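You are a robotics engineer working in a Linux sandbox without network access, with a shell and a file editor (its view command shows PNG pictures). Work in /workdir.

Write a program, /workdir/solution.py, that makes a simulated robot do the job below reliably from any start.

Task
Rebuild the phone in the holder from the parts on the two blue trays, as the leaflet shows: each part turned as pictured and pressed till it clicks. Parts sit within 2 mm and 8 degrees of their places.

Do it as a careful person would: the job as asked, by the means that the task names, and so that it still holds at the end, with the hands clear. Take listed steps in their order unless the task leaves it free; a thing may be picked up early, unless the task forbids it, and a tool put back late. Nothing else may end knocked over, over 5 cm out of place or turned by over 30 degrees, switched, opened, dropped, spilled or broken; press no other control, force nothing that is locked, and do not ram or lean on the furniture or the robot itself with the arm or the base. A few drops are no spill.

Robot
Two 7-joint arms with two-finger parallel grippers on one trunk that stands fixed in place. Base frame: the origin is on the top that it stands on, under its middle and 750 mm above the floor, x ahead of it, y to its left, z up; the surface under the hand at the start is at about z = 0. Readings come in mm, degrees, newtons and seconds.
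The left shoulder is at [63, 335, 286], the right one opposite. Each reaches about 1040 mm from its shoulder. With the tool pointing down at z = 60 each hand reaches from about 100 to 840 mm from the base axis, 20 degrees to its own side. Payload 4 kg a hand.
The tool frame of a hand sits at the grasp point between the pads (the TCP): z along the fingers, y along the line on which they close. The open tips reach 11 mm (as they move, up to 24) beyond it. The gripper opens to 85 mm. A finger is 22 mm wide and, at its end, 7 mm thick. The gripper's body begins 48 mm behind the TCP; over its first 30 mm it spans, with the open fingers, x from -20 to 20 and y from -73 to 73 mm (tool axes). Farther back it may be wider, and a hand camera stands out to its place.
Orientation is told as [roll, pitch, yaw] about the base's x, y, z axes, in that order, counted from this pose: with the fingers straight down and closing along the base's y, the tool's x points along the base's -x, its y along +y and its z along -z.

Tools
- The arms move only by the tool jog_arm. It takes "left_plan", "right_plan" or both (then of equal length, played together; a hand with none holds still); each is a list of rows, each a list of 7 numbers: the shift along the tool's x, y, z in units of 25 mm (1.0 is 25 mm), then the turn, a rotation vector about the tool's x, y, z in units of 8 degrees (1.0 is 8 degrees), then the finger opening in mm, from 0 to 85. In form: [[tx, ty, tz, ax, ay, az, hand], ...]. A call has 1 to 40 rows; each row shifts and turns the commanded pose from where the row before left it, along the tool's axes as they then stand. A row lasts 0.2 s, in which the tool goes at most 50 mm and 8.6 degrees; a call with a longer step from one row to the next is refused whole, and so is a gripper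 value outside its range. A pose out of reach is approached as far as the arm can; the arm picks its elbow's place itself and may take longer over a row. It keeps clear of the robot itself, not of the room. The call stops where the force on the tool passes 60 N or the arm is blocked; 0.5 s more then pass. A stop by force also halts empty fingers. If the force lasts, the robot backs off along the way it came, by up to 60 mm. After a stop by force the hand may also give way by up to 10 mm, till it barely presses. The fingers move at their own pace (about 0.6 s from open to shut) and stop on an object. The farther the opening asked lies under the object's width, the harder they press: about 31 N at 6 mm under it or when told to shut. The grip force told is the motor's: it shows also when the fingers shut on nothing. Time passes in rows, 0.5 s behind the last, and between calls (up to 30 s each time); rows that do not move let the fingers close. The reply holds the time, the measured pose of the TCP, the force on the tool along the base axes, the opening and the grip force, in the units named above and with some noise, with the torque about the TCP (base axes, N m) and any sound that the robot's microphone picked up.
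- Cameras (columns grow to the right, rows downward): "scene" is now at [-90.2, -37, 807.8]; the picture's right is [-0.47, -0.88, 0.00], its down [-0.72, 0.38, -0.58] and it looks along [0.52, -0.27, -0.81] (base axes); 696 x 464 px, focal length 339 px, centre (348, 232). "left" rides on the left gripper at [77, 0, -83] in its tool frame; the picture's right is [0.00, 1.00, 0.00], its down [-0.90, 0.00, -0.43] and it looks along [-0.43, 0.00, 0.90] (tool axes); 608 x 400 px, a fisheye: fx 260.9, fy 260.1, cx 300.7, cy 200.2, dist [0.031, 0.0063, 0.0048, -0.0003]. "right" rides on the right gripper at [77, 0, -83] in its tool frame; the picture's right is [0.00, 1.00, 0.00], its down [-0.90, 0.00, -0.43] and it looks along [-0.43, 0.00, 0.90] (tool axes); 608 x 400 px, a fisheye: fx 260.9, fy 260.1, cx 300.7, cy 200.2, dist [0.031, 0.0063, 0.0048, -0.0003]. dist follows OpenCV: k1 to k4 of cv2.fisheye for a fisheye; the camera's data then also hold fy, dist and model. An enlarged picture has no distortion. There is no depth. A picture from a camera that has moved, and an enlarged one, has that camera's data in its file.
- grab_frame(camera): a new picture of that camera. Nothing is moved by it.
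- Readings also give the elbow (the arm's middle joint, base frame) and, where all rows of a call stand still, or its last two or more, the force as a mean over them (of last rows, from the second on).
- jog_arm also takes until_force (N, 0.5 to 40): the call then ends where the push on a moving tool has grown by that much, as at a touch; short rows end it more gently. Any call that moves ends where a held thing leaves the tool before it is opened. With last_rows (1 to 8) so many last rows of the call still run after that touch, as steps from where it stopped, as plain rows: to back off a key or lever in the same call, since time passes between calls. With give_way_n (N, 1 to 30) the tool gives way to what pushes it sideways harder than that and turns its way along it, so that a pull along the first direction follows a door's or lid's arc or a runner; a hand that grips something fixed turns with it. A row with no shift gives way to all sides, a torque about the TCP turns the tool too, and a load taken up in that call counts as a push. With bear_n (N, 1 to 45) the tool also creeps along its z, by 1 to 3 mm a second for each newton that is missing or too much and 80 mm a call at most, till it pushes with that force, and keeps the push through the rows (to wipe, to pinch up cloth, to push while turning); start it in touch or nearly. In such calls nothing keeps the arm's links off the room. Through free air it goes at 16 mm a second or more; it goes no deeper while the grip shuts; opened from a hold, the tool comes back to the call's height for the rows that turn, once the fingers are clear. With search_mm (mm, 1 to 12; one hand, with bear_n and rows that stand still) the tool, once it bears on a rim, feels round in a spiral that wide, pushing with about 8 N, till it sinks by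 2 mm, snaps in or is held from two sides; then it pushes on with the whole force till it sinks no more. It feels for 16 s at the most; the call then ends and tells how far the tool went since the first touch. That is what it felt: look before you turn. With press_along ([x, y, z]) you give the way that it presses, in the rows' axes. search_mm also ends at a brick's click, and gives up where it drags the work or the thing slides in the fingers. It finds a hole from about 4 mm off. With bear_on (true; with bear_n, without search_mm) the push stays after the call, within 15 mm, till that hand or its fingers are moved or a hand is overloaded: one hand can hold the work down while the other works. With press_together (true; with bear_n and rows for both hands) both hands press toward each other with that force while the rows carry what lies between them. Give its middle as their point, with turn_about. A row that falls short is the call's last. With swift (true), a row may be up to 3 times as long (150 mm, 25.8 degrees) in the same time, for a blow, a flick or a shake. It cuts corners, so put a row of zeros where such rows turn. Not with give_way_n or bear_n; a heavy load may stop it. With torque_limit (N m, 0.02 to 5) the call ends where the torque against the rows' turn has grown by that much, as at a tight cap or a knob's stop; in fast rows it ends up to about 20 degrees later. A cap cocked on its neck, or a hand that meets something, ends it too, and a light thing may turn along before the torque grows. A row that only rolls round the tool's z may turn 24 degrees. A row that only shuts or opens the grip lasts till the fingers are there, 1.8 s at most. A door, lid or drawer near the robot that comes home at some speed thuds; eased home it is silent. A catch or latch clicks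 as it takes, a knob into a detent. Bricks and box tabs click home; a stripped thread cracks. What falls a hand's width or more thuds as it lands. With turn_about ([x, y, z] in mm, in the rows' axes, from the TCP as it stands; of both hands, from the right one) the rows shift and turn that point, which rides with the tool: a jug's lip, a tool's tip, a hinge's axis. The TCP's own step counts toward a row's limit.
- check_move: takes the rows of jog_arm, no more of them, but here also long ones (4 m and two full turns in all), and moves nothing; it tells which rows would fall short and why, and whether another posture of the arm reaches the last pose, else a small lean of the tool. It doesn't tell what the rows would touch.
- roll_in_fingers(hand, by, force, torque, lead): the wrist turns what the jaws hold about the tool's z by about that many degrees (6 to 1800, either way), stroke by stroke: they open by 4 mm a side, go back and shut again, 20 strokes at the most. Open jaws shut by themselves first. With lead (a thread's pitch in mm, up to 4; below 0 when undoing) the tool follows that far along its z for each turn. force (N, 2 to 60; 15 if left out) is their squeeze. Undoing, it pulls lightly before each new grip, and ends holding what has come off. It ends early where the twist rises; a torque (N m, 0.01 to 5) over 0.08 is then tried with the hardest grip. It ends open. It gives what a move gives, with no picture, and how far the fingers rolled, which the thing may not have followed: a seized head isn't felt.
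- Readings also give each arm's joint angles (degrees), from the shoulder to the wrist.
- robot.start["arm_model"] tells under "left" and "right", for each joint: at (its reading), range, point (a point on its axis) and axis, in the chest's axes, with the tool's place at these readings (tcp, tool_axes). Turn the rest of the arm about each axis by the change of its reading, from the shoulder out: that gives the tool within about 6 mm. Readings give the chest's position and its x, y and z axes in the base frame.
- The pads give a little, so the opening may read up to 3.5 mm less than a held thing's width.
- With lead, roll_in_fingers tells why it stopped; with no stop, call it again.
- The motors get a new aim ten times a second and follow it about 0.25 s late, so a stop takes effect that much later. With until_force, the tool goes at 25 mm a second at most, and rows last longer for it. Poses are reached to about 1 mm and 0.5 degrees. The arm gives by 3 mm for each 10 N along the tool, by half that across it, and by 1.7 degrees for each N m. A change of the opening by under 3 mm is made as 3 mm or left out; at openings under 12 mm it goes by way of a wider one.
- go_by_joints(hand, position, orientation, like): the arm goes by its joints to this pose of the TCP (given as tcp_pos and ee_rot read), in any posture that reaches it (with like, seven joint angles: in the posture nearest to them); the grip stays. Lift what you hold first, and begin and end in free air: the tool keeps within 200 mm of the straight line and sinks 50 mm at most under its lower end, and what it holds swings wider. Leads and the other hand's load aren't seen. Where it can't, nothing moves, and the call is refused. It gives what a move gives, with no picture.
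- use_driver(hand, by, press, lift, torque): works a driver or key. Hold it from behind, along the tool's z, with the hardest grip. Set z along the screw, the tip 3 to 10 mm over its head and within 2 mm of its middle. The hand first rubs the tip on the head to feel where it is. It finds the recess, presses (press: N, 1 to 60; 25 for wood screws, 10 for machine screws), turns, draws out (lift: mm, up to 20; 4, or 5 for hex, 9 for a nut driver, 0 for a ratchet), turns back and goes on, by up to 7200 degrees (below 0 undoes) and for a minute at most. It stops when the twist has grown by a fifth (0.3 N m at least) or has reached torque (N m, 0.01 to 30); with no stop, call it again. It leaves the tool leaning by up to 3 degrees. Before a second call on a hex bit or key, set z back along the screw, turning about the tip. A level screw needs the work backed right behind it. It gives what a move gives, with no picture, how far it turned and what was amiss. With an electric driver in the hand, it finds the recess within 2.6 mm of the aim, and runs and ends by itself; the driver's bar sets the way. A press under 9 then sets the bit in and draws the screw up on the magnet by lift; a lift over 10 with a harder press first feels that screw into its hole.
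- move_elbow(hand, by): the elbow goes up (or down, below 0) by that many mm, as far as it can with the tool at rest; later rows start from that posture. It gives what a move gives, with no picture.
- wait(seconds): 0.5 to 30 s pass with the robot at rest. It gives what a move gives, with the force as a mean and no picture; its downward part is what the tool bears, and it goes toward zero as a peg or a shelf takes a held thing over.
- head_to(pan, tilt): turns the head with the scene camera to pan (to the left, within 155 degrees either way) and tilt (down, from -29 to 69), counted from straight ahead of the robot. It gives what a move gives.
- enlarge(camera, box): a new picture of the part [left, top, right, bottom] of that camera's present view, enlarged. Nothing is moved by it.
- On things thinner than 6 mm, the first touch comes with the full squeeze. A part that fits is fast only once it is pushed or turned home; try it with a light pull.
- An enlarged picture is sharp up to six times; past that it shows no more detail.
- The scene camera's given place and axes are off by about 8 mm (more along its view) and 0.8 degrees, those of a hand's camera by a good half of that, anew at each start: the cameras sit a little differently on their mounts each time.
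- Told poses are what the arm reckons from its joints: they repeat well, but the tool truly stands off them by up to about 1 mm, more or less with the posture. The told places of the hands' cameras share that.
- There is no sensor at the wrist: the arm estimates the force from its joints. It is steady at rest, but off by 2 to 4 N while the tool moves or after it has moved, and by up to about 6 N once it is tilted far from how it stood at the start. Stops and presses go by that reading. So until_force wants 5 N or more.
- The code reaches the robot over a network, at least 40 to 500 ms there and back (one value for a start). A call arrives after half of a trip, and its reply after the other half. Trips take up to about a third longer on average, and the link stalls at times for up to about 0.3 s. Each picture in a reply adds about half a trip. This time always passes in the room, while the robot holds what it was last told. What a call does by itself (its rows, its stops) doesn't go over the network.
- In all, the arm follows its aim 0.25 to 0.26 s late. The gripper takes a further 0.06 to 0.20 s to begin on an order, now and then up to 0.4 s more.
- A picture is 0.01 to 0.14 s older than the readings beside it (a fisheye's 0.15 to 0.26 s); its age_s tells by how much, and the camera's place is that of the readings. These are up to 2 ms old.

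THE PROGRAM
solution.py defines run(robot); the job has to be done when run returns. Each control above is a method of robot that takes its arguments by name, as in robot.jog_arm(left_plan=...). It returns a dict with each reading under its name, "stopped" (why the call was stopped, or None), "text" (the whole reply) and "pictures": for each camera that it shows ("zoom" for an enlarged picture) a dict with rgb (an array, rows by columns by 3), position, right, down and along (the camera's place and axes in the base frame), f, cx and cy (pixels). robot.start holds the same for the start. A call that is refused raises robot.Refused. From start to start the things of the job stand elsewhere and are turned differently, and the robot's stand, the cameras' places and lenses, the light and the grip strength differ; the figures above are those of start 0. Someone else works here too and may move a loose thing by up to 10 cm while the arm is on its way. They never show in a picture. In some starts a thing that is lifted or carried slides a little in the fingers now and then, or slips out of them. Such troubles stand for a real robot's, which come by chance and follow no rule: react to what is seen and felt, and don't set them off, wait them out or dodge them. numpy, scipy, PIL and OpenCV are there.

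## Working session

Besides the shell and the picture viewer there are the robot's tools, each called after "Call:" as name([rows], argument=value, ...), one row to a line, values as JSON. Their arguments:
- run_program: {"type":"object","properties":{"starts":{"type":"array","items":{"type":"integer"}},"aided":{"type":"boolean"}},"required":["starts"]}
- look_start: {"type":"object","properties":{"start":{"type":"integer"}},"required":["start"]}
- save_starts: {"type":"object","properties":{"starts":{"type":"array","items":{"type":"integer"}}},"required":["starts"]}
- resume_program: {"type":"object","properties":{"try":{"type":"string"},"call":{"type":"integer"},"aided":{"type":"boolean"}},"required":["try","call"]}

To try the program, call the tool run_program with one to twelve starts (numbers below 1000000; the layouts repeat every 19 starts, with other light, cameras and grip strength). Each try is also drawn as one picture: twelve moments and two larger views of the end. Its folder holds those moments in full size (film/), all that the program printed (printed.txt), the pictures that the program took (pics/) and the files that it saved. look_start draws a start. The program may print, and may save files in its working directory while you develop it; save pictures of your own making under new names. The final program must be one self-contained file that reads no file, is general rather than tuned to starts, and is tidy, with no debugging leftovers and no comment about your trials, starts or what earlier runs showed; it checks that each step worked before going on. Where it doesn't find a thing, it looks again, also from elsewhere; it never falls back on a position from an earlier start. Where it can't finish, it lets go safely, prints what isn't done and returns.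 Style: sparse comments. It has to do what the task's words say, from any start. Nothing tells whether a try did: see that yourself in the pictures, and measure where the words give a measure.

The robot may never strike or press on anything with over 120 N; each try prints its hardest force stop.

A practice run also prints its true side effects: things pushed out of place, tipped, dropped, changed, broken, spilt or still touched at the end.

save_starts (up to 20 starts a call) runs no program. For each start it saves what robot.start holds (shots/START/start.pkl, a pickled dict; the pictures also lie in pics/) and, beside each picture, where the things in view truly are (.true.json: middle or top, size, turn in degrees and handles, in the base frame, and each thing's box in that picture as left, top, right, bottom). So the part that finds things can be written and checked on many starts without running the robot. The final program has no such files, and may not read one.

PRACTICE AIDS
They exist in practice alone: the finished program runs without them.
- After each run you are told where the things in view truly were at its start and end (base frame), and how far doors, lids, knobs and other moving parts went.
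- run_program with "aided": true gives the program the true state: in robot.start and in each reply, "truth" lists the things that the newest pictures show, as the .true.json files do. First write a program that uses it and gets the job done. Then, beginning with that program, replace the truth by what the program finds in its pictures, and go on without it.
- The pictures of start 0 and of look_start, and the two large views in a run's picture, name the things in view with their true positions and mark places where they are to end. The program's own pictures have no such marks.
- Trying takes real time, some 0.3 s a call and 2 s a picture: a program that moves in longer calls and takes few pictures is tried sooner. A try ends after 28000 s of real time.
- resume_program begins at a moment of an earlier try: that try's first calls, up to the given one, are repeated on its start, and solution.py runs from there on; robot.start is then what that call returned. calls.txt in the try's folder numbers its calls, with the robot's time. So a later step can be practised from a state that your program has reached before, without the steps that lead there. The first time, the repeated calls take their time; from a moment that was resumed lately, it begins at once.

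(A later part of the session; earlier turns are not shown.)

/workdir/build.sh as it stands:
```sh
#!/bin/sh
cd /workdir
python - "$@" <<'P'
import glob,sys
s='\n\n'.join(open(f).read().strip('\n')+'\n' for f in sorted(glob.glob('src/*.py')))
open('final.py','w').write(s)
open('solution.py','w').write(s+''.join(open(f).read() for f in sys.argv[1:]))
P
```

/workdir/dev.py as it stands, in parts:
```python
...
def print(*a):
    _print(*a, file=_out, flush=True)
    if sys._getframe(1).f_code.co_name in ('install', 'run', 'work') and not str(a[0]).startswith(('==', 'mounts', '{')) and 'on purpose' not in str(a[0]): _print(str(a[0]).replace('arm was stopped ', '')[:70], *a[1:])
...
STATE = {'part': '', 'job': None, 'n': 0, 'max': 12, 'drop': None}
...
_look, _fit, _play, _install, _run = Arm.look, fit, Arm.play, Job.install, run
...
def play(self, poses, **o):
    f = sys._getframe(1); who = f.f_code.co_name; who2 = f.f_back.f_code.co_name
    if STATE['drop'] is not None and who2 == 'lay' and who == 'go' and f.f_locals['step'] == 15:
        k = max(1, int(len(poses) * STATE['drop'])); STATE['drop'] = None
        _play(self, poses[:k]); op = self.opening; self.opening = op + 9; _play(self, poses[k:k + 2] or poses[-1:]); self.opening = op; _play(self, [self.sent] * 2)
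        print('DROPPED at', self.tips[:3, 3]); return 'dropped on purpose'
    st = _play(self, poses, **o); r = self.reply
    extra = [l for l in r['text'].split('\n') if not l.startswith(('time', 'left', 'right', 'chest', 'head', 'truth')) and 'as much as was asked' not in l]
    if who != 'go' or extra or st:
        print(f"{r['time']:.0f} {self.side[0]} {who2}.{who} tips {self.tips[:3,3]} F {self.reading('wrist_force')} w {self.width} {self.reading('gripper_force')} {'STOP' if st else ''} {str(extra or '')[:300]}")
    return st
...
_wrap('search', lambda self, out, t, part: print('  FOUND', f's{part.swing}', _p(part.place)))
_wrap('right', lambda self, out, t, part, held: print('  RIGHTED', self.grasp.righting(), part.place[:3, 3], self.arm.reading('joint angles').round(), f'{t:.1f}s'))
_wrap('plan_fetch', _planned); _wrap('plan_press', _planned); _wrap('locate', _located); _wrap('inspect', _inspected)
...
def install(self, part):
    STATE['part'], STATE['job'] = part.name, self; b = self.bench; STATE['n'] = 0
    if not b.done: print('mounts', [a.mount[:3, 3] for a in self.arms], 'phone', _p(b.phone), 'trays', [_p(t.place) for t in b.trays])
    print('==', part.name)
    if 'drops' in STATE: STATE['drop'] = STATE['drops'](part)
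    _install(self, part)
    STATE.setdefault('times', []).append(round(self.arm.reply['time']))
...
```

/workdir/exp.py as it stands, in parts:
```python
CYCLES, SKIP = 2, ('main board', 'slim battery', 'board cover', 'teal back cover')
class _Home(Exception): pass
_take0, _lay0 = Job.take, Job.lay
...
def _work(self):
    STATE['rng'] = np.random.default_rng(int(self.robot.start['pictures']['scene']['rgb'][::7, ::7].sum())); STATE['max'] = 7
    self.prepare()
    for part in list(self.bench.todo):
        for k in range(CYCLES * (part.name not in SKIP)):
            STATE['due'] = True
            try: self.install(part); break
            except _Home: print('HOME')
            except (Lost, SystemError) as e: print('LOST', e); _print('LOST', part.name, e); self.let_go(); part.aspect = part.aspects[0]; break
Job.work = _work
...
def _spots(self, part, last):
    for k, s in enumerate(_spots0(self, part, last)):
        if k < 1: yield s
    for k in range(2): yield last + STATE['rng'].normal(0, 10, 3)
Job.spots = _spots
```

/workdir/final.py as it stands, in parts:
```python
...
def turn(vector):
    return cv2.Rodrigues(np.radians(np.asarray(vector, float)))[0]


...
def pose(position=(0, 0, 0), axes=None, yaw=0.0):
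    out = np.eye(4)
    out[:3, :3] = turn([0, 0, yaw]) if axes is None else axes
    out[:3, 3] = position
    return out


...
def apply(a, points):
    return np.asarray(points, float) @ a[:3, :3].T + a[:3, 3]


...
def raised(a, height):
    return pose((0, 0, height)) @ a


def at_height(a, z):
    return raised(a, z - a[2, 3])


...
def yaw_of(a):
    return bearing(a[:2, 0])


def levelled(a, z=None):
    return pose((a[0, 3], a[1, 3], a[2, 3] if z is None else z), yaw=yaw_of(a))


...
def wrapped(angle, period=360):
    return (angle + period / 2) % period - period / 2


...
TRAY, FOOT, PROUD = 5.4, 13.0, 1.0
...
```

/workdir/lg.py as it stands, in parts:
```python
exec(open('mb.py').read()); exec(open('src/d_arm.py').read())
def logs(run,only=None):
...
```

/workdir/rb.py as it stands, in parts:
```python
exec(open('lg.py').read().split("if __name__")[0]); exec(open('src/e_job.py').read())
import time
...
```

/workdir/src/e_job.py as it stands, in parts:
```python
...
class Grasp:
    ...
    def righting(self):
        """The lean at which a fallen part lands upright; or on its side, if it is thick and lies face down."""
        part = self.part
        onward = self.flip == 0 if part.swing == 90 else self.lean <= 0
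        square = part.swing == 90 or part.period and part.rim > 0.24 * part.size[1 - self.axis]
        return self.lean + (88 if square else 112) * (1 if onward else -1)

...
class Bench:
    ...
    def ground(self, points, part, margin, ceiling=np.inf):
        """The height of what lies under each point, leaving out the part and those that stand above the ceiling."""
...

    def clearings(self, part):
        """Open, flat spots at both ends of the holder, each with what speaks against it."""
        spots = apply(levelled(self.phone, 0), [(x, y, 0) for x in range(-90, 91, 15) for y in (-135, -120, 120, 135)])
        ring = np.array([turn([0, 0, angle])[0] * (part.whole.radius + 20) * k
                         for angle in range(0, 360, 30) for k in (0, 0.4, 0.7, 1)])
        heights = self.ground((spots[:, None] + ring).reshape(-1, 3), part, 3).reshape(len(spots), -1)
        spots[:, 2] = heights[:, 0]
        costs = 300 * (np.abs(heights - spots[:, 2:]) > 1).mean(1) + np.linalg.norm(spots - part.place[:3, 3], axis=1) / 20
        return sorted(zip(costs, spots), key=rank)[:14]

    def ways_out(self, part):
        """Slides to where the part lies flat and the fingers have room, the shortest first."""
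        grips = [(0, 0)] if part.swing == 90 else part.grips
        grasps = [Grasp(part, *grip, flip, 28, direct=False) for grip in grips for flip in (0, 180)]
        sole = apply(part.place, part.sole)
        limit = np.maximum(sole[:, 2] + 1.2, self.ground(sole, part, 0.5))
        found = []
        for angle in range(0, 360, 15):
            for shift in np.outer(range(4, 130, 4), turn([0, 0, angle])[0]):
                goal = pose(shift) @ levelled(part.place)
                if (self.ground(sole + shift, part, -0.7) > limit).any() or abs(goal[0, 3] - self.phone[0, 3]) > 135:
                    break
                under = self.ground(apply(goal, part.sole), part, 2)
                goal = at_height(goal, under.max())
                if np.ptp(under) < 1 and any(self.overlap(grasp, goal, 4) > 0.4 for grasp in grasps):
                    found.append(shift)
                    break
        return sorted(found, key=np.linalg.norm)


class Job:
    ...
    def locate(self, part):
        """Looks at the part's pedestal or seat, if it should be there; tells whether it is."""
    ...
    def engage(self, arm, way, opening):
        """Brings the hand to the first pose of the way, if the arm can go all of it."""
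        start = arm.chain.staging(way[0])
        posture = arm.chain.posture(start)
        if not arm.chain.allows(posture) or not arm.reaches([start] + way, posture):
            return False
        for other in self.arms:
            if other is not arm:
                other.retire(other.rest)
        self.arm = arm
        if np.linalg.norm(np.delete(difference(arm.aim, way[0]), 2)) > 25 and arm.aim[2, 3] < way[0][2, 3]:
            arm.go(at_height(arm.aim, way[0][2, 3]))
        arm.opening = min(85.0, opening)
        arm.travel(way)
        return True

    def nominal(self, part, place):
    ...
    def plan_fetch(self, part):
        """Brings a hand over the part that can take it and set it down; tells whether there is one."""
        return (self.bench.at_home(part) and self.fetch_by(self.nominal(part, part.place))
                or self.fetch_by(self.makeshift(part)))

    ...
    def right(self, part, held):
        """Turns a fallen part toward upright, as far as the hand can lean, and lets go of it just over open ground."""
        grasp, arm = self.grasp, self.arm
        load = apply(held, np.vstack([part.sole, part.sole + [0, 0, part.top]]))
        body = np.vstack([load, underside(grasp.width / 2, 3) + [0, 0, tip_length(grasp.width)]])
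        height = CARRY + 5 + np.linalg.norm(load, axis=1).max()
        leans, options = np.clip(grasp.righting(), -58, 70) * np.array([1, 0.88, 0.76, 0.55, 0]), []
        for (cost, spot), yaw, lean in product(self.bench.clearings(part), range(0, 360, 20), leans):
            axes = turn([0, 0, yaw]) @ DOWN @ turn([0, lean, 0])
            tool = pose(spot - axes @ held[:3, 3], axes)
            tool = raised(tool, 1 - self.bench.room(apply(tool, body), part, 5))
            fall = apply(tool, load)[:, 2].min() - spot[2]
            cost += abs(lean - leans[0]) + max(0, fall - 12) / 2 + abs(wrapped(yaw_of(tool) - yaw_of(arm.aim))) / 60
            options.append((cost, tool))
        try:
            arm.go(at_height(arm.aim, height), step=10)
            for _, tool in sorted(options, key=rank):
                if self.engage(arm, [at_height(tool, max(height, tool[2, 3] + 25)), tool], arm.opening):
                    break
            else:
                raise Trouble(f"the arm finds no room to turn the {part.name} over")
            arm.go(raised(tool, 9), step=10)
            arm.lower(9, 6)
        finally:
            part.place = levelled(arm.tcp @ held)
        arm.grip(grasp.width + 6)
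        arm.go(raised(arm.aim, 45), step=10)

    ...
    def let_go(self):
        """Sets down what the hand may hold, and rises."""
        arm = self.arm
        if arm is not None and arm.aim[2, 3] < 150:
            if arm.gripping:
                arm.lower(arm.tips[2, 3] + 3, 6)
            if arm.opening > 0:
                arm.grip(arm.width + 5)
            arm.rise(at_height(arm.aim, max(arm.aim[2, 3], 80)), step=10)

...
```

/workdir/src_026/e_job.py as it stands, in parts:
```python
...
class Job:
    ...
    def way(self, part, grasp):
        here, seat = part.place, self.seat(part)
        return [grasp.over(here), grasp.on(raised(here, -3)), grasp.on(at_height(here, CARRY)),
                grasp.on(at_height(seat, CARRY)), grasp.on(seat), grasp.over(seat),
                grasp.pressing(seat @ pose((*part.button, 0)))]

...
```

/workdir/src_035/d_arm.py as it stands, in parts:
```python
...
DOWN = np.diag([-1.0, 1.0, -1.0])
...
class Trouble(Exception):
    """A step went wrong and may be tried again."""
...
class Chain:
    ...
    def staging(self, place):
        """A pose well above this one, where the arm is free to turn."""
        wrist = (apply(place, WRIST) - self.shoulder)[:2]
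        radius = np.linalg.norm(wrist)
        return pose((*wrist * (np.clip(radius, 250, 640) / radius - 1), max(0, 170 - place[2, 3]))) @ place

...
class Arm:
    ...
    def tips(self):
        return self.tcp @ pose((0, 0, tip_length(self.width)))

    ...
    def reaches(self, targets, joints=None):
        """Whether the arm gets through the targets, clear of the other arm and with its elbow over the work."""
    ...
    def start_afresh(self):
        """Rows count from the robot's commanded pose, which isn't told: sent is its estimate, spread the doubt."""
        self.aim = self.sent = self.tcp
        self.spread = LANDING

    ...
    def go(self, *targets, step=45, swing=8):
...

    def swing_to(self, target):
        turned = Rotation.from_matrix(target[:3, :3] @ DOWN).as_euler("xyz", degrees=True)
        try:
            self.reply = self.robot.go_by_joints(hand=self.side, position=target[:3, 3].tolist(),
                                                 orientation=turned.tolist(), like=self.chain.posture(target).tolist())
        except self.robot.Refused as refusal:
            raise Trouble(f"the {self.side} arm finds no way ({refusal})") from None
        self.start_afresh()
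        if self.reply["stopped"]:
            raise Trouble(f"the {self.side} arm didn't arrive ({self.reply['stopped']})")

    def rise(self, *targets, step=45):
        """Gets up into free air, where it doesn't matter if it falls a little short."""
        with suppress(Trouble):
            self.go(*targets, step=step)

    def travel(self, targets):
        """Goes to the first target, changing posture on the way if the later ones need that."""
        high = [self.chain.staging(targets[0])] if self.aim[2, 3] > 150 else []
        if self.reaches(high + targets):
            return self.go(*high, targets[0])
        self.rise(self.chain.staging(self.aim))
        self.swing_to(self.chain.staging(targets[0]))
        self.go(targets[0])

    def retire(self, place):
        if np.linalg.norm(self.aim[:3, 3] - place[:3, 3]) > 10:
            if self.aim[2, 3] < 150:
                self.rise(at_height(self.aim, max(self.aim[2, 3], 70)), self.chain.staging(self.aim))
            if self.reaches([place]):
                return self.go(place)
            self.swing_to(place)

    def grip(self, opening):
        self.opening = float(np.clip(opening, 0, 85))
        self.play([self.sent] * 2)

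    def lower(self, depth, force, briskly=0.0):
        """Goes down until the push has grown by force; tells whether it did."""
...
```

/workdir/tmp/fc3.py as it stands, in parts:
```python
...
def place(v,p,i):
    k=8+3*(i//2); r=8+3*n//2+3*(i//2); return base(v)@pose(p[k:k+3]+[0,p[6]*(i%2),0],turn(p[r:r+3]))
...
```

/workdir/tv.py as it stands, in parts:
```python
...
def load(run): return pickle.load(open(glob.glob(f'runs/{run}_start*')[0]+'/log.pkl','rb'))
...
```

```bash
cd /workdir && python - <<'E'
s=open('src/e_job.py').read()
a=s.index("    def clearings(self, part):"); b=s.index("    def ways_out(self, part):")
s=s[:a]+'''    def clearings(self, part):
        """Spots on the table at both ends of the holder, each with how cluttered it is."""
        ring = np.array([turn([0, 0, angle])[0] * (part.whole.radius + 20) * k
                         for angle in range(0, 360, 30) for k in (0, 0.4, 0.7, 1)])
        spots = apply(levelled(self.phone, 0), list(product(range(-75, 76, 25), (-135, 135), [0])))
        return [(300 * (self.ground(spot + ring, part, 3) > 1).mean(), spot) for spot in spots]

'''+s[b:]
s=s.replace("""            fall = apply(tool, load)[:, 2].min() - spot[2]
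""","""            fall = apply(tool, load)[:, 2].min()
""")
open('src/e_job.py','w').write(s)
E
./build.sh dev.py; (timeout 500 python tmp/u5.py 1 16 > tmp/a1.txt 2>&1 & timeout 500 python tmp/u5.py 3 16 > tmp/a2.txt 2>&1; wait); cat tmp/a1.txt tmp/a2.txt
```

```text
 8 vibration s90 z5 | r ax0 lean -20 want 88 turn 88 fall 18 at [135.  75.] * 0+4s gap 118 mast 89
18 shield ca s180 z5 | l ax1 lean -38 want 112 turn 108 fall 10 at [135. -50.] * 5+4s gap 195 mast 99
 2 slim batt s180 z0 | r ax1 lean 55 want 112 turn 105 fall 13 at [135.  75.]  4+5s gap 231 mast 186
18 vibration s180 z5 | r ax0 lean -38 want 112 turn 108 fall 16 at [135.  75.] * 2+3s gap 153 mast 118
 3 loudspeak s90 z0 | r ax0 lean -20 want 88 turn 88 fall 25 at [135.  25.] * 0+6s gap 455 mast 316
16 port brac s90 z0 | l ax0 lean 28 want 88 turn 72 fall 17 at [135. -50.] * 0+5s gap 143 mast 117
17 front cam s180 z0 | l ax1 lean 46 want 88 turn 88 fall 17 at [-135.  -50.]  8+5s | l ax0 lean -20 want 88 turn 88 fall 16 at [135. -75.] * 0+5s gap 149 mast 94
18 slim batt s180 z5 | r ax0 lean -38 want 112 turn 108 fall 12 at [135.  75.] * 4+4s gap 291 mast 122
 5 slim batt s180 z5 | r ax0 lean -38 want 112 turn 108 fall 3 at [135.  75.] * 3+3s gap 217 mast 101
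15 front cam s180 z0 | l ax1 lean 46 want 88 turn 88 fall 9 at [-135.   25.] * 5+5s nofetch ways 11 gap 81 mast 94
12 flex stri s180 z5 | l ax0 lean -38 want 112 turn 108 fall 17 at [135. -50.] * 0+3s gap 124 mast 118
18 flex stri s180 z5 | r ax0 lean -38 want 112 turn 108 fall 17 at [135.  75.] * 1+3s gap 291 mast 128
17 flex stri s180 z5 | l ax0 lean -28 want 112 turn 98 fall 18 at [135. -50.] * 0+4s gap 99 mast 85
 2 slim batt s180 z5 | l ax0 lean 55 want 112 turn 105 fall 16 at [135.  50.]  3+3s gap 235 mast 124
 0 main boar s180 z20 | l ax0 lean 55 want 112 turn 105 fall 17 at [-135.   75.] * 3+4s gap 145 mast 162
 5 sim reade s90 z0 | l ax0 lean -20 want 88 turn 88 fall 18 at [135. -75.] * 0+5s gap 217 mast 116
15 front cam s180 z5 | r ax0 lean -28 want 88 turn 74 fall 13 at [135. -50.] * 6+10s | r ax0 lean -38 want 88 turn 88 fall 10 at [135. -75.] * 4+6s gap 438 mast 316
 4 loudspeak s180 z0 | l ax1 lean 46 want 88 turn 88 fall 7 at [-135.   50.] * 2+5s | l ax0 lean -10 want 88 turn 41 fall 24 at [135.  75.]  0+5s gap 118 mast 86
12 charging  s90 z5 | r ax0 lean -20 want 88 turn 88 fall 18 at [135.  75.] * 0+4s gap 173 mast 112
 9 vibration s180 z5 | l ax0 lean -28 want 112 turn 98 fall 16 at [135. -75.] * 2+5s gap 128 mast 107
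 3 port brac s180 z0 | l ax0 lean -38 want 88 turn 88 fall 10 at [135.  75.] * 4+3s | l ax0 lean -10 want 88 turn 41 fall 24 at [135. -25.]  0+4s gap 119 mast 116
10 sim reade s180 z5 | r ax1 lean -38 want 88 turn 88 fall 9 at [135. -75.] * 3+4s | r ax0 lean 20 want 88 turn 50 fall 13 at [135.   0.] * 0+5s gap 306 mast 307
11 vibration s180 z0 | l ax0 lean -38 want 112 turn 108 fall 15 at [135. -75.] * 2+3s gap 127 mast 107
 3 earpiece s180 z5 | l ax1 lean -28 want 88 turn 88 fall 11 at [-135.   75.]  3+3s | l ax0 lean -10 want 88 turn 41 fall 24 at [-135.    0.]  0+3s gap 106 mast 147
13 front cam s180 z0 | l ax0 lean -38 want 88 turn 88 fall 18 at [-135.  -50.]  5+4s | l ax0 lean -10 want 88 turn 80 fall 13 at [135. -75.] * 0+5s gap 129 mast 108
 8 loudspeak s180 z0 nofetch ways 1 gap 1000000000 mast 1000000000
 7 sim reade s180 z5 | r ax1 lean -38 want 88 turn 88 fall 9 at [135.  75.] * 2+3s | r ax0 lean -10 want 88 turn 41 fall 24 at [135.  75.]  0+3s gap 209 mast 97
 7 front cam s90 z5 | l ax0 lean -20 want 88 turn 88 fall 16 at [135. -75.] * 0+3s gap 220 mast 103
 5 charging  s90 z5 | l ax0 lean -20 want 88 turn 88 fall 19 at [135. -75.] * 0+4s gap 217 mast 116
12 flex stri s90 z0 nofetch ways 1 gap 1000000000 mast 1000000000
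14 sim reade s90 z5 | l ax0 lean -20 want 88 turn 88 fall 17 at [-135.   75.] * 0+3s gap 67 mast 112
10 slim batt s180 z0 | l ax1 lean 55 want 112 turn 105 fall 13 at [135.  75.] * 3+4s gap 176 mast 112
```

```bash
cd /workdir && python - <<'E'
s=open('exp.py').read()
s=s.replace("""CYCLES, SKIP = 2, ('main board', 'slim battery', 'board cover', 'teal back cover')""","""CYCLES, SKIP = 1, ('slim battery', 'board cover', 'teal back cover', 'port bracket', 'main board', 'front camera')
FLIP = ('shield can', 'charging board', 'flex strip')""")
s=s.replace("""            try: self.install(part); break
""","""            if part.name in FLIP:
                STATE['due'] = False; self.locate(part); part.aspect = part.aspects[1]; print('== flip ' + part.name); STATE['part'] = part.name
                if self.plan_fetch(part):
                    part.aspect = part.aspects[0]; held = _take0(self, part); part.aspect = part.aspects[1]; self.right(part, held)
            try: self.install(part); break
""")
s=s.replace("part.aspect = part.aspects[0]; break","part.aspect = part.aspects[0]; part.place = raised(part.place, -200); break")
s=s.replace("""        if k < 1: yield s
    for k in range(2): yield last + STATE['rng'].normal(0, 10, 3)""","""        if k < 5: yield s""")
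s=s.replace("STATE['max'] = 7","STATE['max'] = 6")
open('exp.py','w').write(s)
s=open('dev.py').read()
s=s.replace("print('  RIGHTED', self.grasp.righting(), part.place[:3, 3]","print('  RIGHTED', f'({STATE[\"turned\"]:.0f})', part.place[:3, 3]")
s=s.replace("""    st = _play(self, poses, **o); r = self.reply
""","""    st = _play(self, poses, **o); r = self.reply
    if who2 == 'right' and who == 'grip': STATE['turned'] = np.degrees(np.arccos((self.tcp @ f.f_back.f_locals['held'])[2, 2]))
""")
open('dev.py','w').write(s)
E
sed -i "s/re.findall(r'\\\\((-?\\\\d+)\\\\)',l)\[-1:\]/re.findall(r'\\\\((-?\\\\d+)\\\\)',l)[:1]/" sm.py; grep -n RIGHTED sm.py; ./build.sh dev.py exp.py; cat exp.py | tail -22
```

```text
19:            elif l.startswith('RIGHTED'): out.append('RIGHT'+''.join(re.findall(r'\((-?\d+)\)',l)[:1]))
    part.place = levelled(way[min(k + 15, len(way) - 1)] @ held)
    raise Trouble('dropped on purpose')
Job.take, Job.lay = _take, _lay
def _work(self):
    STATE['rng'] = np.random.default_rng(int(self.robot.start['pictures']['scene']['rgb'][::7, ::7].sum())); STATE['max'] = 6
    self.prepare()
    for part in list(self.bench.todo):
        for k in range(CYCLES * (part.name not in SKIP)):
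            STATE['due'] = True
            if part.name in FLIP:
                STATE['due'] = False; self.locate(part); part.aspect = part.aspects[1]; print('== flip ' + part.name); STATE['part'] = part.name
                if self.plan_fetch(part):
                    part.aspect = part.aspects[0]; held = _take0(self, part); part.aspect = part.aspects[1]; self.right(part, held)
            try: self.install(part); break
            except _Home: print('HOME')
            except (Lost, SystemError) as e: print('LOST', e); _print('LOST', part.name, e); self.let_go(); part.aspect = part.aspects[0]; part.place = raised(part.place, -200); break
Job.work = _work
_spots0 = Job.spots
def _spots(self, part, last):
    for k, s in enumerate(_spots0(self, part, last)):
        if k < 5: yield s
Job.spots = _spots
```

Call:
run_program(starts=[9], aided=true)

```text
start 9: the program ran to its end; ended at 511 s after 163 calls; force stops 0; side effects: rb shield is still touched; picture: runs/037_start9/film.png
truly, at the start (base frame, mm): rear camera middle [243.0, 171.0, 16.0], turned -75.0 degrees; earpiece middle [259.0, 111.0, 15.0], turned -75.0 degrees; front camera middle [274.0, 53.0, 16.0], turned -75.0 degrees; main board middle [304.0, -229.0, 15.0], turned -105.0 degrees; shield can middle [189.0, 157.0, 14.0], turned -75.0 degrees; charging board middle [203.0, 96.0, 16.0], turned -75.0 degrees; loudspeaker middle [220.0, 39.0, 16.0], turned -75.0 degrees; sim reader middle [135.0, 143.0, 15.0], turned -75.0 degrees; vibration motor middle [151.0, 83.0, 15.0], turned -75.0 degrees; slim battery middle [290.0, -305.0, 16.0], turned -105.0 degrees; flex strip middle [203.0, -282.0, 15.0], turned -105.0 degrees; board cover middle [223.0, -207.0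, 15.0], turned -105.0 degrees; port bracket middle [166.0, 25.0, 15.0], turned -75.0 degrees; teal back cover middle [227.0, -372.0, 16.0], turned -105.0 degrees; phone leaflet middle [550.0, 42.0, 133.0], turned -98.0 degrees; large blue kitting tray middle [243.0, -295.0, 9.0], turned -105.0 degrees
truly, at the end (base frame, mm): rear camera middle [444.0, 26.0, 13.0], turned -163.0 degrees; earpiece middle [259.0, 112.0, 15.0], turned -75.0 degrees; front camera middle [274.0, 53.0, 16.0], turned -75.0 degrees; main board middle [304.0, -229.0, 15.0], turned -105.0 degrees; shield can middle [497.0, -391.0, 378.0], turned -89.0 degrees; charging board middle [203.0, 96.0, 16.0], turned -75.0 degrees; loudspeaker middle [220.0, 39.0, 16.0], turned -75.0 degrees; sim reader middle [135.0, 143.0, 15.0], turned -75.0 degrees; vibration motor middle [151.0, 83.0, 15.0], turned -75.0 degrees; slim battery middle [290.0, -305.0, 16.0], turned -105.0 degrees; flex strip middle [203.0, -282.0, 15.0], turned -105.0 degrees; board cover middle [223.0, -207.0, 15.0], turned -105.0 degrees; port bracket middle [166.0, 25.0, 15.0], turned -75.0 degrees; teal back cover middle [227.0, -372.0, 16.0], turned -105.0 degrees; press leaflet middle [556.0, 580.0, 133.0], turned -90.0 degrees; yellow buffer middle [386.0, 350.0, 12.0], turned -90.0 degrees
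LOST rear camera the rear camera isn't to be found
Stopped: the right arm finds no way (it found no way there; nothing mo
times None
```

```bash
cd /workdir; python sm.py 037_start9; tail -22 runs/037_start9/log.txt | cut -c1-330; grep -n "RIGHTED" runs/037_start9/log.txt; tail -5 runs/037_start9/calls.txt | cut -c1-400
```

```text
t9 earpiece: v7 0.68 s180 | T [329 35 2] -80 180 | F[329 33 0] y-80 t0 | g(r,0,0,-38,0,) | RIGHT88 | v10 0.76 s0 | T [177 -50 2] -91 0 | F[176 -50 0] y-91 t0 | g(r,0,0,0,0,) | g(r,1,0,0,0,D) | HOME
t9 rear camera: v16 0.57 s180 | T [349 3 8] 90 151 | F[349 3 6] y90 t29 | g(r,1,0,55,0,) | RIGHT106 | v19 0.22 s180 | T [444 26 13] -163 90 | v21 0.03 s0 | v25 0.12 s90 | v27 0.11 s90 | v29 0.10 s180 | v31 0.23 s180 | LOST the rear camera isn't to be found | g(r,0,0,0,0,D)
    truth [444.0, 26.0, 13.0] -163.0 90
   v29 survey d [ 0.02  0.26 -0.03  0.    0.    0.04] z -0.03 share 0.97 n 10
   v29 survey d [0. 0. 0. 0. 0. 0.] z 0.00 share 0.00 n 0
   v29 watch_phone d [-0.04  0.11 -0.2   0.28  0.12 -0.03] z -0.79 share 0.63 n 2237
  INSPECT [372.57 -55.7 ] v29 0.10 s180 [350. -37.  15.] t9 | 0.06 s0 [363. -99.  10.] t54 | 0.04 s180 [379. -84.  13.] t34 35.9s
    truth [444.0, 26.0, 13.0] -163.0 90
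   v31 survey d [0. 0. 0. 0. 0. 0.] z 0.00 share 0.00 n 0
   v31 survey d [0. 0. 0. 0. 0. 0.] z 0.00 share 0.00 n 0
   v31 watch_phone d [0. 0. 0. 0. 0. 0.] z -0.59 share 0.00 n 0
  INSPECT [487.83  26.39] v31 0.23 s180 [532.  21.   1.] t14 | 0.21 s180 [463.  66.   1.] t8 | -0.01 s0 [449.  26.  11.] t21 35.4s
    truth [444.0, 26.0, 13.0] -163.0 90
LOST the rear camera isn't to be found
481 r let_go.grip tips [440.97 -13.4   56.45] F [ 2.1 -0.2 -0.1] w 84.8 0.0  
  grasp ('right', 0, 0, 0, 0, True, 'shield can') ov 1.75 [ 75.  41.   0.  92.   0.  47. -60.] 0.4s
   v33 locate d [-0.23 -0.28  0.92  0.02  0.01 -0.18] z 13.92 share 0.81 n 304
== flip shield can
  grasp ('right', 0, 0, -38, 0, False, 'shield can') ov 3.25 [ 53.  61. -13.  63. -16.  84. -42.] 2.3s
493 r take.lower tips [184.34 155.21  11.64] F [-0.4 -2.6  0.2] w 27.5 0.1 STOP 
   v34 take d [-0.09  0.41 -0.58  0.25 -0.02  0.02] z 12.99 share 0.95 n 304
499 r take.grip tips [185.49 156.34  16.26] F [ 0.1 -0.3 -0.6] w 23.9 19.1  
Stopped: the right arm finds no way (it found no way there; nothing moved). Not fitted: earpiece, front camera, rear camera, main board, shield can, charging board, loudspeaker, vibration motor, sim reader, slim battery, flex strip, port bracket, board cover, teal back cover.
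times None
32:  RIGHTED (88) [166.01 -50.19  14.7 ] [  4.  68. -56. 102.  15.  66. 117.] 4.1s
75:  RIGHTED (106) [432.83  26.39  33.33] [ 62.  74.   0.  38.  30. 109.  37.] 4.2s
158 498.0 s jog_arm
159 499.2 s jog_arm
160 504.5 s jog_arm
161 506.0 s jog_arm
162 510.7 s jog_arm
```

View /workdir/runs/037_start9/film.png

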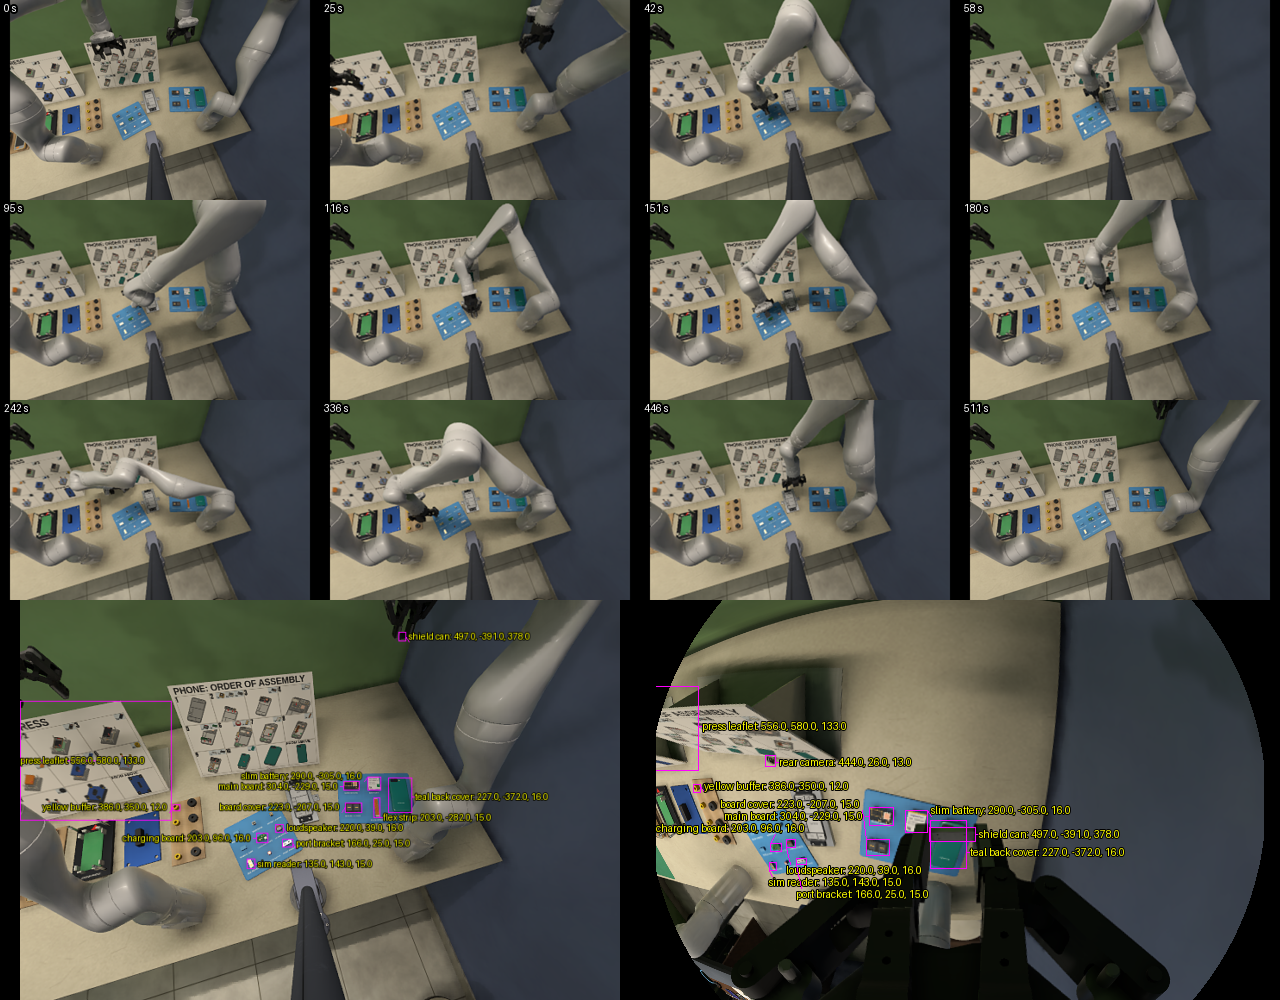

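```bash
cd /workdir && python lg.py 037_start9 4 10p 19p 20p 21p 22p 31p 16p 18p; grep -o 'phone leaflet middle[^;]*;' -r runs/*/printed.txt | head -3; python - <<'E'
import json,pickle,numpy as np
H=pickle.load(open('tmp/holders.pkl','rb'))
for k in range(19):
    for t in json.load(open(f'shots/{k}/pics/000_scene.true.json'))['things']:
        if t['name']=='phone leaflet': print(k,np.round(np.array(t['centre'][:2])-H[k][:2,3]),t.get('yaw'),t.get('size'))
E
```

```text
2 [260.  62.] -93.0 [420.0, 193.0, 265.0]
3 [231. -40.] -84.0 [420.0, 193.0, 265.0]
5 [274. -11.] -94.0 [420.0, 193.0, 265.0]
6 [238.  45.] -91.0 [420.0, 193.0, 265.0]
7 [279.  -6.] -91.0 [420.0, 193.0, 265.0]
8 [269.  45.] -94.0 [420.0, 193.0, 265.0]
9 [250. 102.] -98.0 [420.0, 193.0, 265.0]
10 [251. -82.] -96.0 [420.0, 193.0, 265.0]
11 [ 247. -101.] -85.0 [420.0, 193.0, 265.0]
12 [266. -72.] -83.0 [420.0, 193.0, 265.0]
13 [252. -22.] -88.0 [420.0, 193.0, 265.0]
17 [271. -67.] -79.0 [420.0, 193.0, 265.0]
18 [272. -40.] -97.0 [420.0, 193.0, 265.0]
```

View /workdir/tmp/a.png

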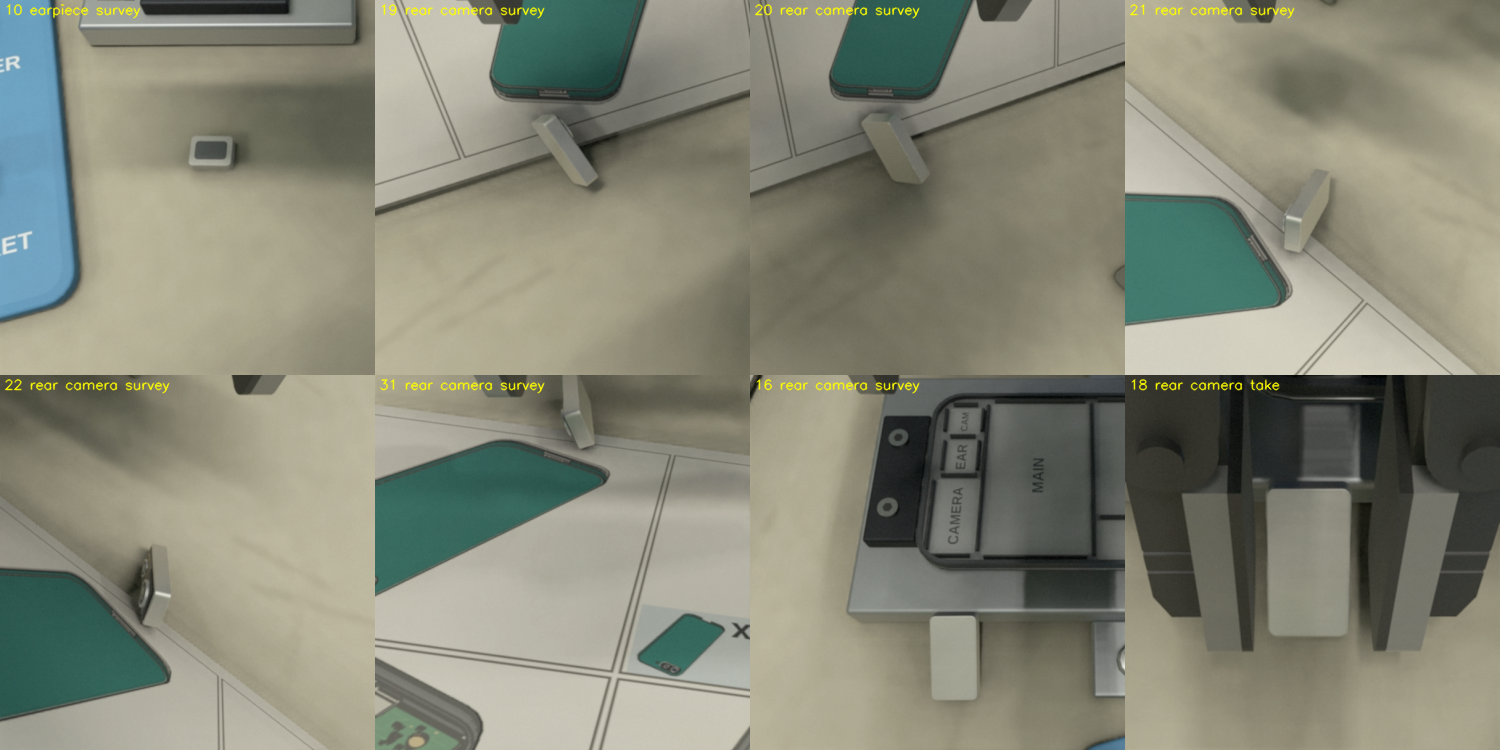

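```bash
cd /workdir && python - <<'E'
s=open('src/e_job.py').read()
def rep(a,b,n=1):
    global s
    assert s.count(a)==n,(a,s.count(a)); s=s.replace(a,b)
a=s.index("    def clearings(self, part):"); b=s.index("    def ways_out(self, part):")
s=s[:a]+'''    def clearings(self, part):
        """The openest spots on each side of the holder, short of the leaflet, each with how cluttered it is."""
        ring = np.array([turn([0, 0, angle])[0] * (part.whole.radius + 22) * k
                         for angle in range(0, 360, 30) for k in (0, 0.4, 0.7, 1)])
        found = []
        for ahead, side in product((range(-150, -30, 20), range(-30, 100, 20)), (1, -1)):
            spots = []
            for x, y in product(ahead, range(10, 200, 25)):
                points = self.phone[:3, 3] + [x, side * y, 0] + ring
                heights = self.ground(points, part, 3)
                clutter = (np.abs(heights - heights[0]) > 1) | (points[:, 0] > self.phone[0, 3] + 120)
                if heights[0] <= TRAY and np.linalg.norm(points[0, :2]) > 140:
                    spots.append((200 * clutter.mean() + y / 50, np.r_[points[0, :2], heights[0]]))
            found += sorted(spots, key=rank)[:3]
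        return found

'''+s[b:]
rep("""            fall = apply(tool, load)[:, 2].min()
""","""            fall = apply(tool, load)[:, 2].min() - spot[2]
""")
rep("""        arm.opening = min(85.0, opening)
        arm.travel(way)
        return True
""","""        arm.opening = min(85.0, opening)
        return arm.travel(way)
""")
rep("""        if arm is not None and arm.aim[2, 3] < 150:
            if arm.gripping:
                arm.lower(arm.tips[2, 3] + 3, 6)
""","""        if arm is not None and (arm.gripping or arm.aim[2, 3] < 150):
            if arm.gripping:
                arm.lower(arm.tips[2, 3] + 3, 6, arm.tips[2, 3] - 35)
""")
rep("""            options.append((cost, tool))
        try:
            arm.go(at_height(arm.aim, height), step=10)
            for _, tool in sorted(options, key=rank):
                if self.engage(arm, [at_height(tool, max(height, tool[2, 3] + 25)), tool], arm.opening):
                    break
""","""            options.append((cost, [at_height(tool, max(height, tool[2, 3] + 25)), tool]))
        try:
            arm.go(at_height(arm.aim, height), step=10)
            options.sort(key=rank)
            options[:200] = [(cost - 12 * arm.reaches(way), way) for cost, way in options[:200]]
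            for _, (over, tool) in sorted(options, key=rank):
                if self.engage(arm, [over, tool], arm.opening):
                    break
""")
open('src/e_job.py','w').write(s)
s=open('src/d_arm.py').read()
rep('''    def swing_to(self, target):
''','''    def swing_to(self, target):
        """Goes by the joints, to the posture with the elbow up; tells whether there was a way."""
''')
rep("""        except self.robot.Refused as refusal:
            raise Trouble(f"the {self.side} arm finds no way ({refusal})") from None
        self.start_afresh()
        if self.reply["stopped"]:
            raise Trouble(f"the {self.side} arm didn't arrive ({self.reply['stopped']})")
""","""        except self.robot.Refused:
            return False
        self.start_afresh()
        if self.reply["stopped"]:
            raise Trouble(f"the {self.side} arm didn't arrive ({self.reply['stopped']})")
        return True
""")
rep('''        """Goes to the first target, changing posture on the way if the later ones need that."""
        high = [self.chain.staging(targets[0])] if self.aim[2, 3] > 150 else []
        if self.reaches(high + targets):
            return self.go(*high, targets[0])
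        self.rise(self.chain.staging(self.aim))
        self.swing_to(self.chain.staging(targets[0]))
        self.go(targets[0])
''','''        """Goes to the first target, changing posture if the later ones need that; tells whether there was a way."""
        high = [self.chain.staging(targets[0])] if self.aim[2, 3] > 150 else []
        if not self.reaches(high + targets):
            self.rise(self.chain.staging(self.aim))
            if not self.swing_to(self.chain.staging(targets[0])):
                return False
            high = []
        self.go(*high, targets[0])
        return True
''')
rep("""            if self.reaches([place]):
                return self.go(place)
            self.swing_to(place)
""","""            if self.reaches([place]):
                self.go(place)
            elif not self.swing_to(place):
                self.rise(self.chain.staging(pose(self.aim[:3, 3] + [0, 0, 60], turn([0, 0, yaw_of(self.aim) + 180]) @ DOWN)))
                if not self.swing_to(place):
                    raise Trouble(f"the {self.side} arm finds no way back")
""")
open('src/d_arm.py','w').write(s)
E
grep -n "swing_to" src/*.py; grep -c go_by_joints runs/03[5-7]*/calls.txt; grep -h "finds no way\|found no way" runs/*/log.txt | cut -c1-200
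```

```text
src/d_arm.py:205:    def swing_to(self, target):
src/d_arm.py:228:            if not self.swing_to(self.chain.staging(targets[0])):
src/d_arm.py:240:            elif not self.swing_to(place):
src/d_arm.py:242:                if not self.swing_to(place):
src/e_job.py:223:            arm.swing_to(arm.lookout)
runs/035_start60/calls.txt:4
runs/035_start65/calls.txt:7
runs/035_start73/calls.txt:5
runs/036_start9/calls.txt:18
runs/037_start9/calls.txt:3
Stopped: the right arm finds no way (it found no way there; nothing moved). Not fitted: earpiece, front camera, rear camera, main board, shield can, charging board, loudspeaker, vibration motor, sim r
```

```bash
cd /workdir && python - <<'E'
s=open('src/d_arm.py').read()
a="""                self.rise(self.chain.staging(pose(self.aim[:3, 3] + [0, 0, 60], turn([0, 0, yaw_of(self.aim) + 180]) @ DOWN)))
"""
assert a in s
s=s.replace(a,"""                self.rise(self.chain.staging(levelled(self.aim, 250) @ pose(axes=turn([180, 0, 0]))))
""")
open('src/d_arm.py','w').write(s)
E
./build.sh dev.py exp.py; (timeout 500 python tmp/u5.py 1 12 > tmp/a1.txt 2>&1 & timeout 500 python tmp/u5.py 3 12 > tmp/a2.txt 2>&1; wait); cat tmp/a1.txt tmp/a2.txt
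```

```text
 8 vibration s90 z5 | r ax0 lean -20 want 88 turn 88 fall 29 at [-150.   10.]  0+7s gap 162 mast 89
18 shield ca s180 z5 | l ax1 lean -38 want 112 turn 108 fall 14 at [70. 85.] * 5+6s gap 136 mast 104
 2 slim batt s180 z0 | r ax1 lean 55 want 112 turn 105 fall 13 at [-150.   10.]  4+5s gap 231 mast 168
18 vibration s180 z5 | r ax0 lean -38 want 112 turn 108 fall 16 at [70. 85.] * 1+6s gap 160 mast 105
 3 loudspeak s90 z0 | r ax0 lean -20 want 88 turn 88 fall 16 at [ 70. -85.] * 0+6s gap 455 mast 316
16 port brac s90 z0 | l ax0 lean 28 want 88 turn 72 fall 17 at [ 50. -85.] * 0+5s gap 143 mast 151
17 front cam s180 z0 | l ax1 lean 46 want 88 turn 88 fall 17 at [-150.  -35.]  7+5s | l ax0 lean -20 want 88 turn 88 fall 24 at [-150.  -10.]  0+6s gap 162 mast 85
18 slim batt s180 z5 | r ax0 lean -38 want 112 turn 108 fall 5 at [ 70. 110.] * 2+4s gap 142 mast 106
 5 slim batt s180 z5 | r ax0 lean -38 want 112 turn 108 fall 1 at [-150.   10.] * 4+6s gap 349 mast 150
15 front cam s180 z0 | l ax1 lean 46 want 88 turn 88 fall 15 at [-130.   10.]  6+6s | l ax0 lean -20 want 88 turn 31 fall 21 at [ 50. -85.]  0+5s gap 105 mast 94
12 flex stri s180 z5 | l ax0 lean -38 want 112 turn 108 fall 17 at [ 50. 160.] * 0+5s gap 124 mast 206
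18 flex stri s180 z5 | r ax0 lean -38 want 112 turn 100 fall 17 at [ 70. 135.]  0+4s gap 162 mast 83
15 front cam s180 z5 | r ax0 lean -28 want 88 turn 88 fall 16 at [ 90. -85.] * 7+7s | r ax0 lean -20 want 88 turn 88 fall 16 at [ 70. -85.]  0+6s gap 397 mast 316
 4 loudspeak s180 z0 | l ax1 lean 46 want 88 turn 88 fall 7 at [-150.  -10.]  3+5s | l ax0 lean 55 want 88 turn 15 fall 8 at [-150.  -10.]  0+5s gap 72 mast 94
12 charging  s90 z5 | r ax0 lean -20 want 88 turn 88 fall 29 at [50. 85.]  0+6s gap 215 mast 234
 9 vibration s180 z5 | l ax0 lean -28 want 112 turn 90 fall 15 at [-150.  -10.]  1+5s | l ax0 lean -38 want 112 turn 100 fall 14 at [-150.  -10.]  1+7s gap 166 mast 120
 3 port brac s180 z0 | l ax0 lean -38 want 88 turn 88 fall 10 at [-150.   10.] * 4+5s | l ax0 lean -28 want 88 turn 23 fall 21 at [-150.  -10.]  0+4s gap 93 mast 176
10 sim reade s180 z5 | r ax1 lean -38 want 88 turn 88 fall 9 at [50. 85.]  2+5s | r ax0 lean -20 want 88 turn 88 fall 17 at [ 70. -85.] * 0+6s gap 222 mast 193
11 vibration s180 z0 | l ax0 lean -38 want 112 turn 108 fall 21 at [ 30. 185.]  1+6s gap 244 mast 92
 3 earpiece s180 z5 | l ax1 lean -28 want 88 turn 88 fall 11 at [-150.   10.]  4+5s | l ax0 lean -28 want 88 turn 23 fall 21 at [-150.  -10.]  0+5s gap 90 mast 148
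13 front cam s180 z0 | l ax0 lean -38 want 88 turn 88 fall 18 at [-150.  -10.]  6+7s | l ax0 lean -10 want 88 turn 80 fall 24 at [-150.  -35.]  0+6s gap 219 mast 114
 8 loudspeak s180 z0 nofetch ways 1 gap 1000000000 mast 1000000000
 7 sim reade s180 z5 | r ax1 lean -38 want 88 turn 88 fall 9 at [50. 85.]  2+5s | r ax0 lean -20 want 88 turn 88 fall 27 at [ 50. -85.]  0+5s gap 210 mast 88
 7 front cam s90 z5 | l ax0 lean -20 want 88 turn 88 fall 24 at [30. 85.] * 0+6s gap 173 mast 83
```

```bash
cd /workdir && python - <<'E'
s=open('src/e_job.py').read()
a="""            cost += abs(lean - leans[0]) + max(0, fall - 12) / 2 + abs(wrapped(yaw_of(tool) - yaw_of(arm.aim))) / 60
"""
assert a in s
s=s.replace(a,"""            cramped = any(np.linalg.norm((spot - each.chain.shoulder)[:2]) < 270 for each in self.arms)
            cost += abs(lean - leans[0]) + max(0, fall - 12) / 2 + 15 * cramped
""")
s=s.replace("""            options[:200] = [(cost - 12 * arm.reaches(way), way) for cost, way in options[:200]]
""","""            options[:300] = [(cost - 10 * arm.reaches(way), way) for cost, way in options[:300]]
""")
open('src/e_job.py','w').write(s)
s=open('exp.py').read()
s=s.replace("""'main board', 'front camera')""","""'main board', 'earpiece')""")
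s=s.replace("part.aspect = part.aspects[1]; self.right(part, held)","part.aspect = part.aspects[1]\n                    with suppress(Trouble): self.right(part, held)\n                    self.let_go()")
open('exp.py','w').write(s)
E
./build.sh dev.py exp.py
```

```text
(no output)
```

Call:
run_program(starts=[24], aided=true)

```text
start 24: the program ran to its end; ended at 2312 s after 760 calls; force stops 0; side effects: none; picture: runs/038_start24/film.png
truly, at the start (base frame, mm): rear camera middle [336.0, 276.0, 16.0], turned -109.0 degrees; earpiece middle [315.0, 217.0, 15.0], turned -109.0 degrees; front camera middle [296.0, 161.0, 16.0], turned -109.0 degrees; main board middle [328.0, -80.0, 15.0], turned -89.0 degrees; shield can middle [283.0, 295.0, 14.0], turned -109.0 degrees; charging board middle [261.0, 237.0, 16.0], turned -109.0 degrees; loudspeaker middle [243.0, 179.0, 16.0], turned -109.0 degrees; sim reader middle [230.0, 313.0, 15.0], turned -109.0 degrees; vibration motor middle [210.0, 254.0, 15.0], turned -109.0 degrees; slim battery middle [335.0, -157.0, 16.0], turned -89.0 degrees; flex strip middle [245.0, -158.0, 15.0], turned -89.0 degrees; board cover middle [244.0, -81.0, 15.0], turned -89.0 degrees; port bracket middle [190.0, 198.0, 15.0], turned -109.0 degrees; teal back cover middle [291.0, -239.0, 16.0], turned -89.0 degrees; thumb nut middle [386.0, 396.0, 14.0], turned -90.0 degrees; yellow buffer middle [386.0, 450.0, 12.0], turned -90.0 degrees
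truly, at the end (base frame, mm): rear camera middle [304.0, 205.0, 17.0], turned -45.0 degrees; front camera middle [296.0, 160.0, 16.0], turned -19.0 degrees; main board middle [328.0, -80.0, 15.0], turned -89.0 degrees; shield can middle [283.0, 294.0, 14.0], turned -109.0 degrees; charging board middle [262.0, 237.0, 16.0], turned -109.0 degrees; loudspeaker middle [244.0, 178.0, 16.0], turned -110.0 degrees; sim reader middle [230.0, 313.0, 15.0], turned -109.0 degrees; vibration motor middle [374.0, 130.0, 2.0], turned -101.0 degrees; slim battery middle [335.0, -157.0, 16.0], turned -89.0 degrees; flex strip middle [188.0, -192.0, 6.0], turned 25.0 degrees; board cover middle [244.0, -81.0, 15.0], turned -89.0 degrees; port bracket middle [190.0, 198.0, 15.0], turned -109.0 degrees; teal back cover middle [291.0, -239.0, 16.0], turned -89.0 degrees; press leaflet middle [557.0, 680.0, 133.0], turned -90.0 degrees; yellow buffer middle [386.0, 450.0, 12.0], turned -90.0 degrees; thumb nut middle [386.0, 396.0, 14.0], turned -90.0 degrees
LOST rear camera the rear camera isn't to be found
vibration motor: the fingers missed the vibration motor; trying again
vibration motor: the fingers missed the vibration motor; trying again
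LOST vibration motor dev stop
flex strip: the fingers missed the flex strip; trying again
LOST flex strip the flex strip isn't to be found
The phone is rebuilt.
times None
```

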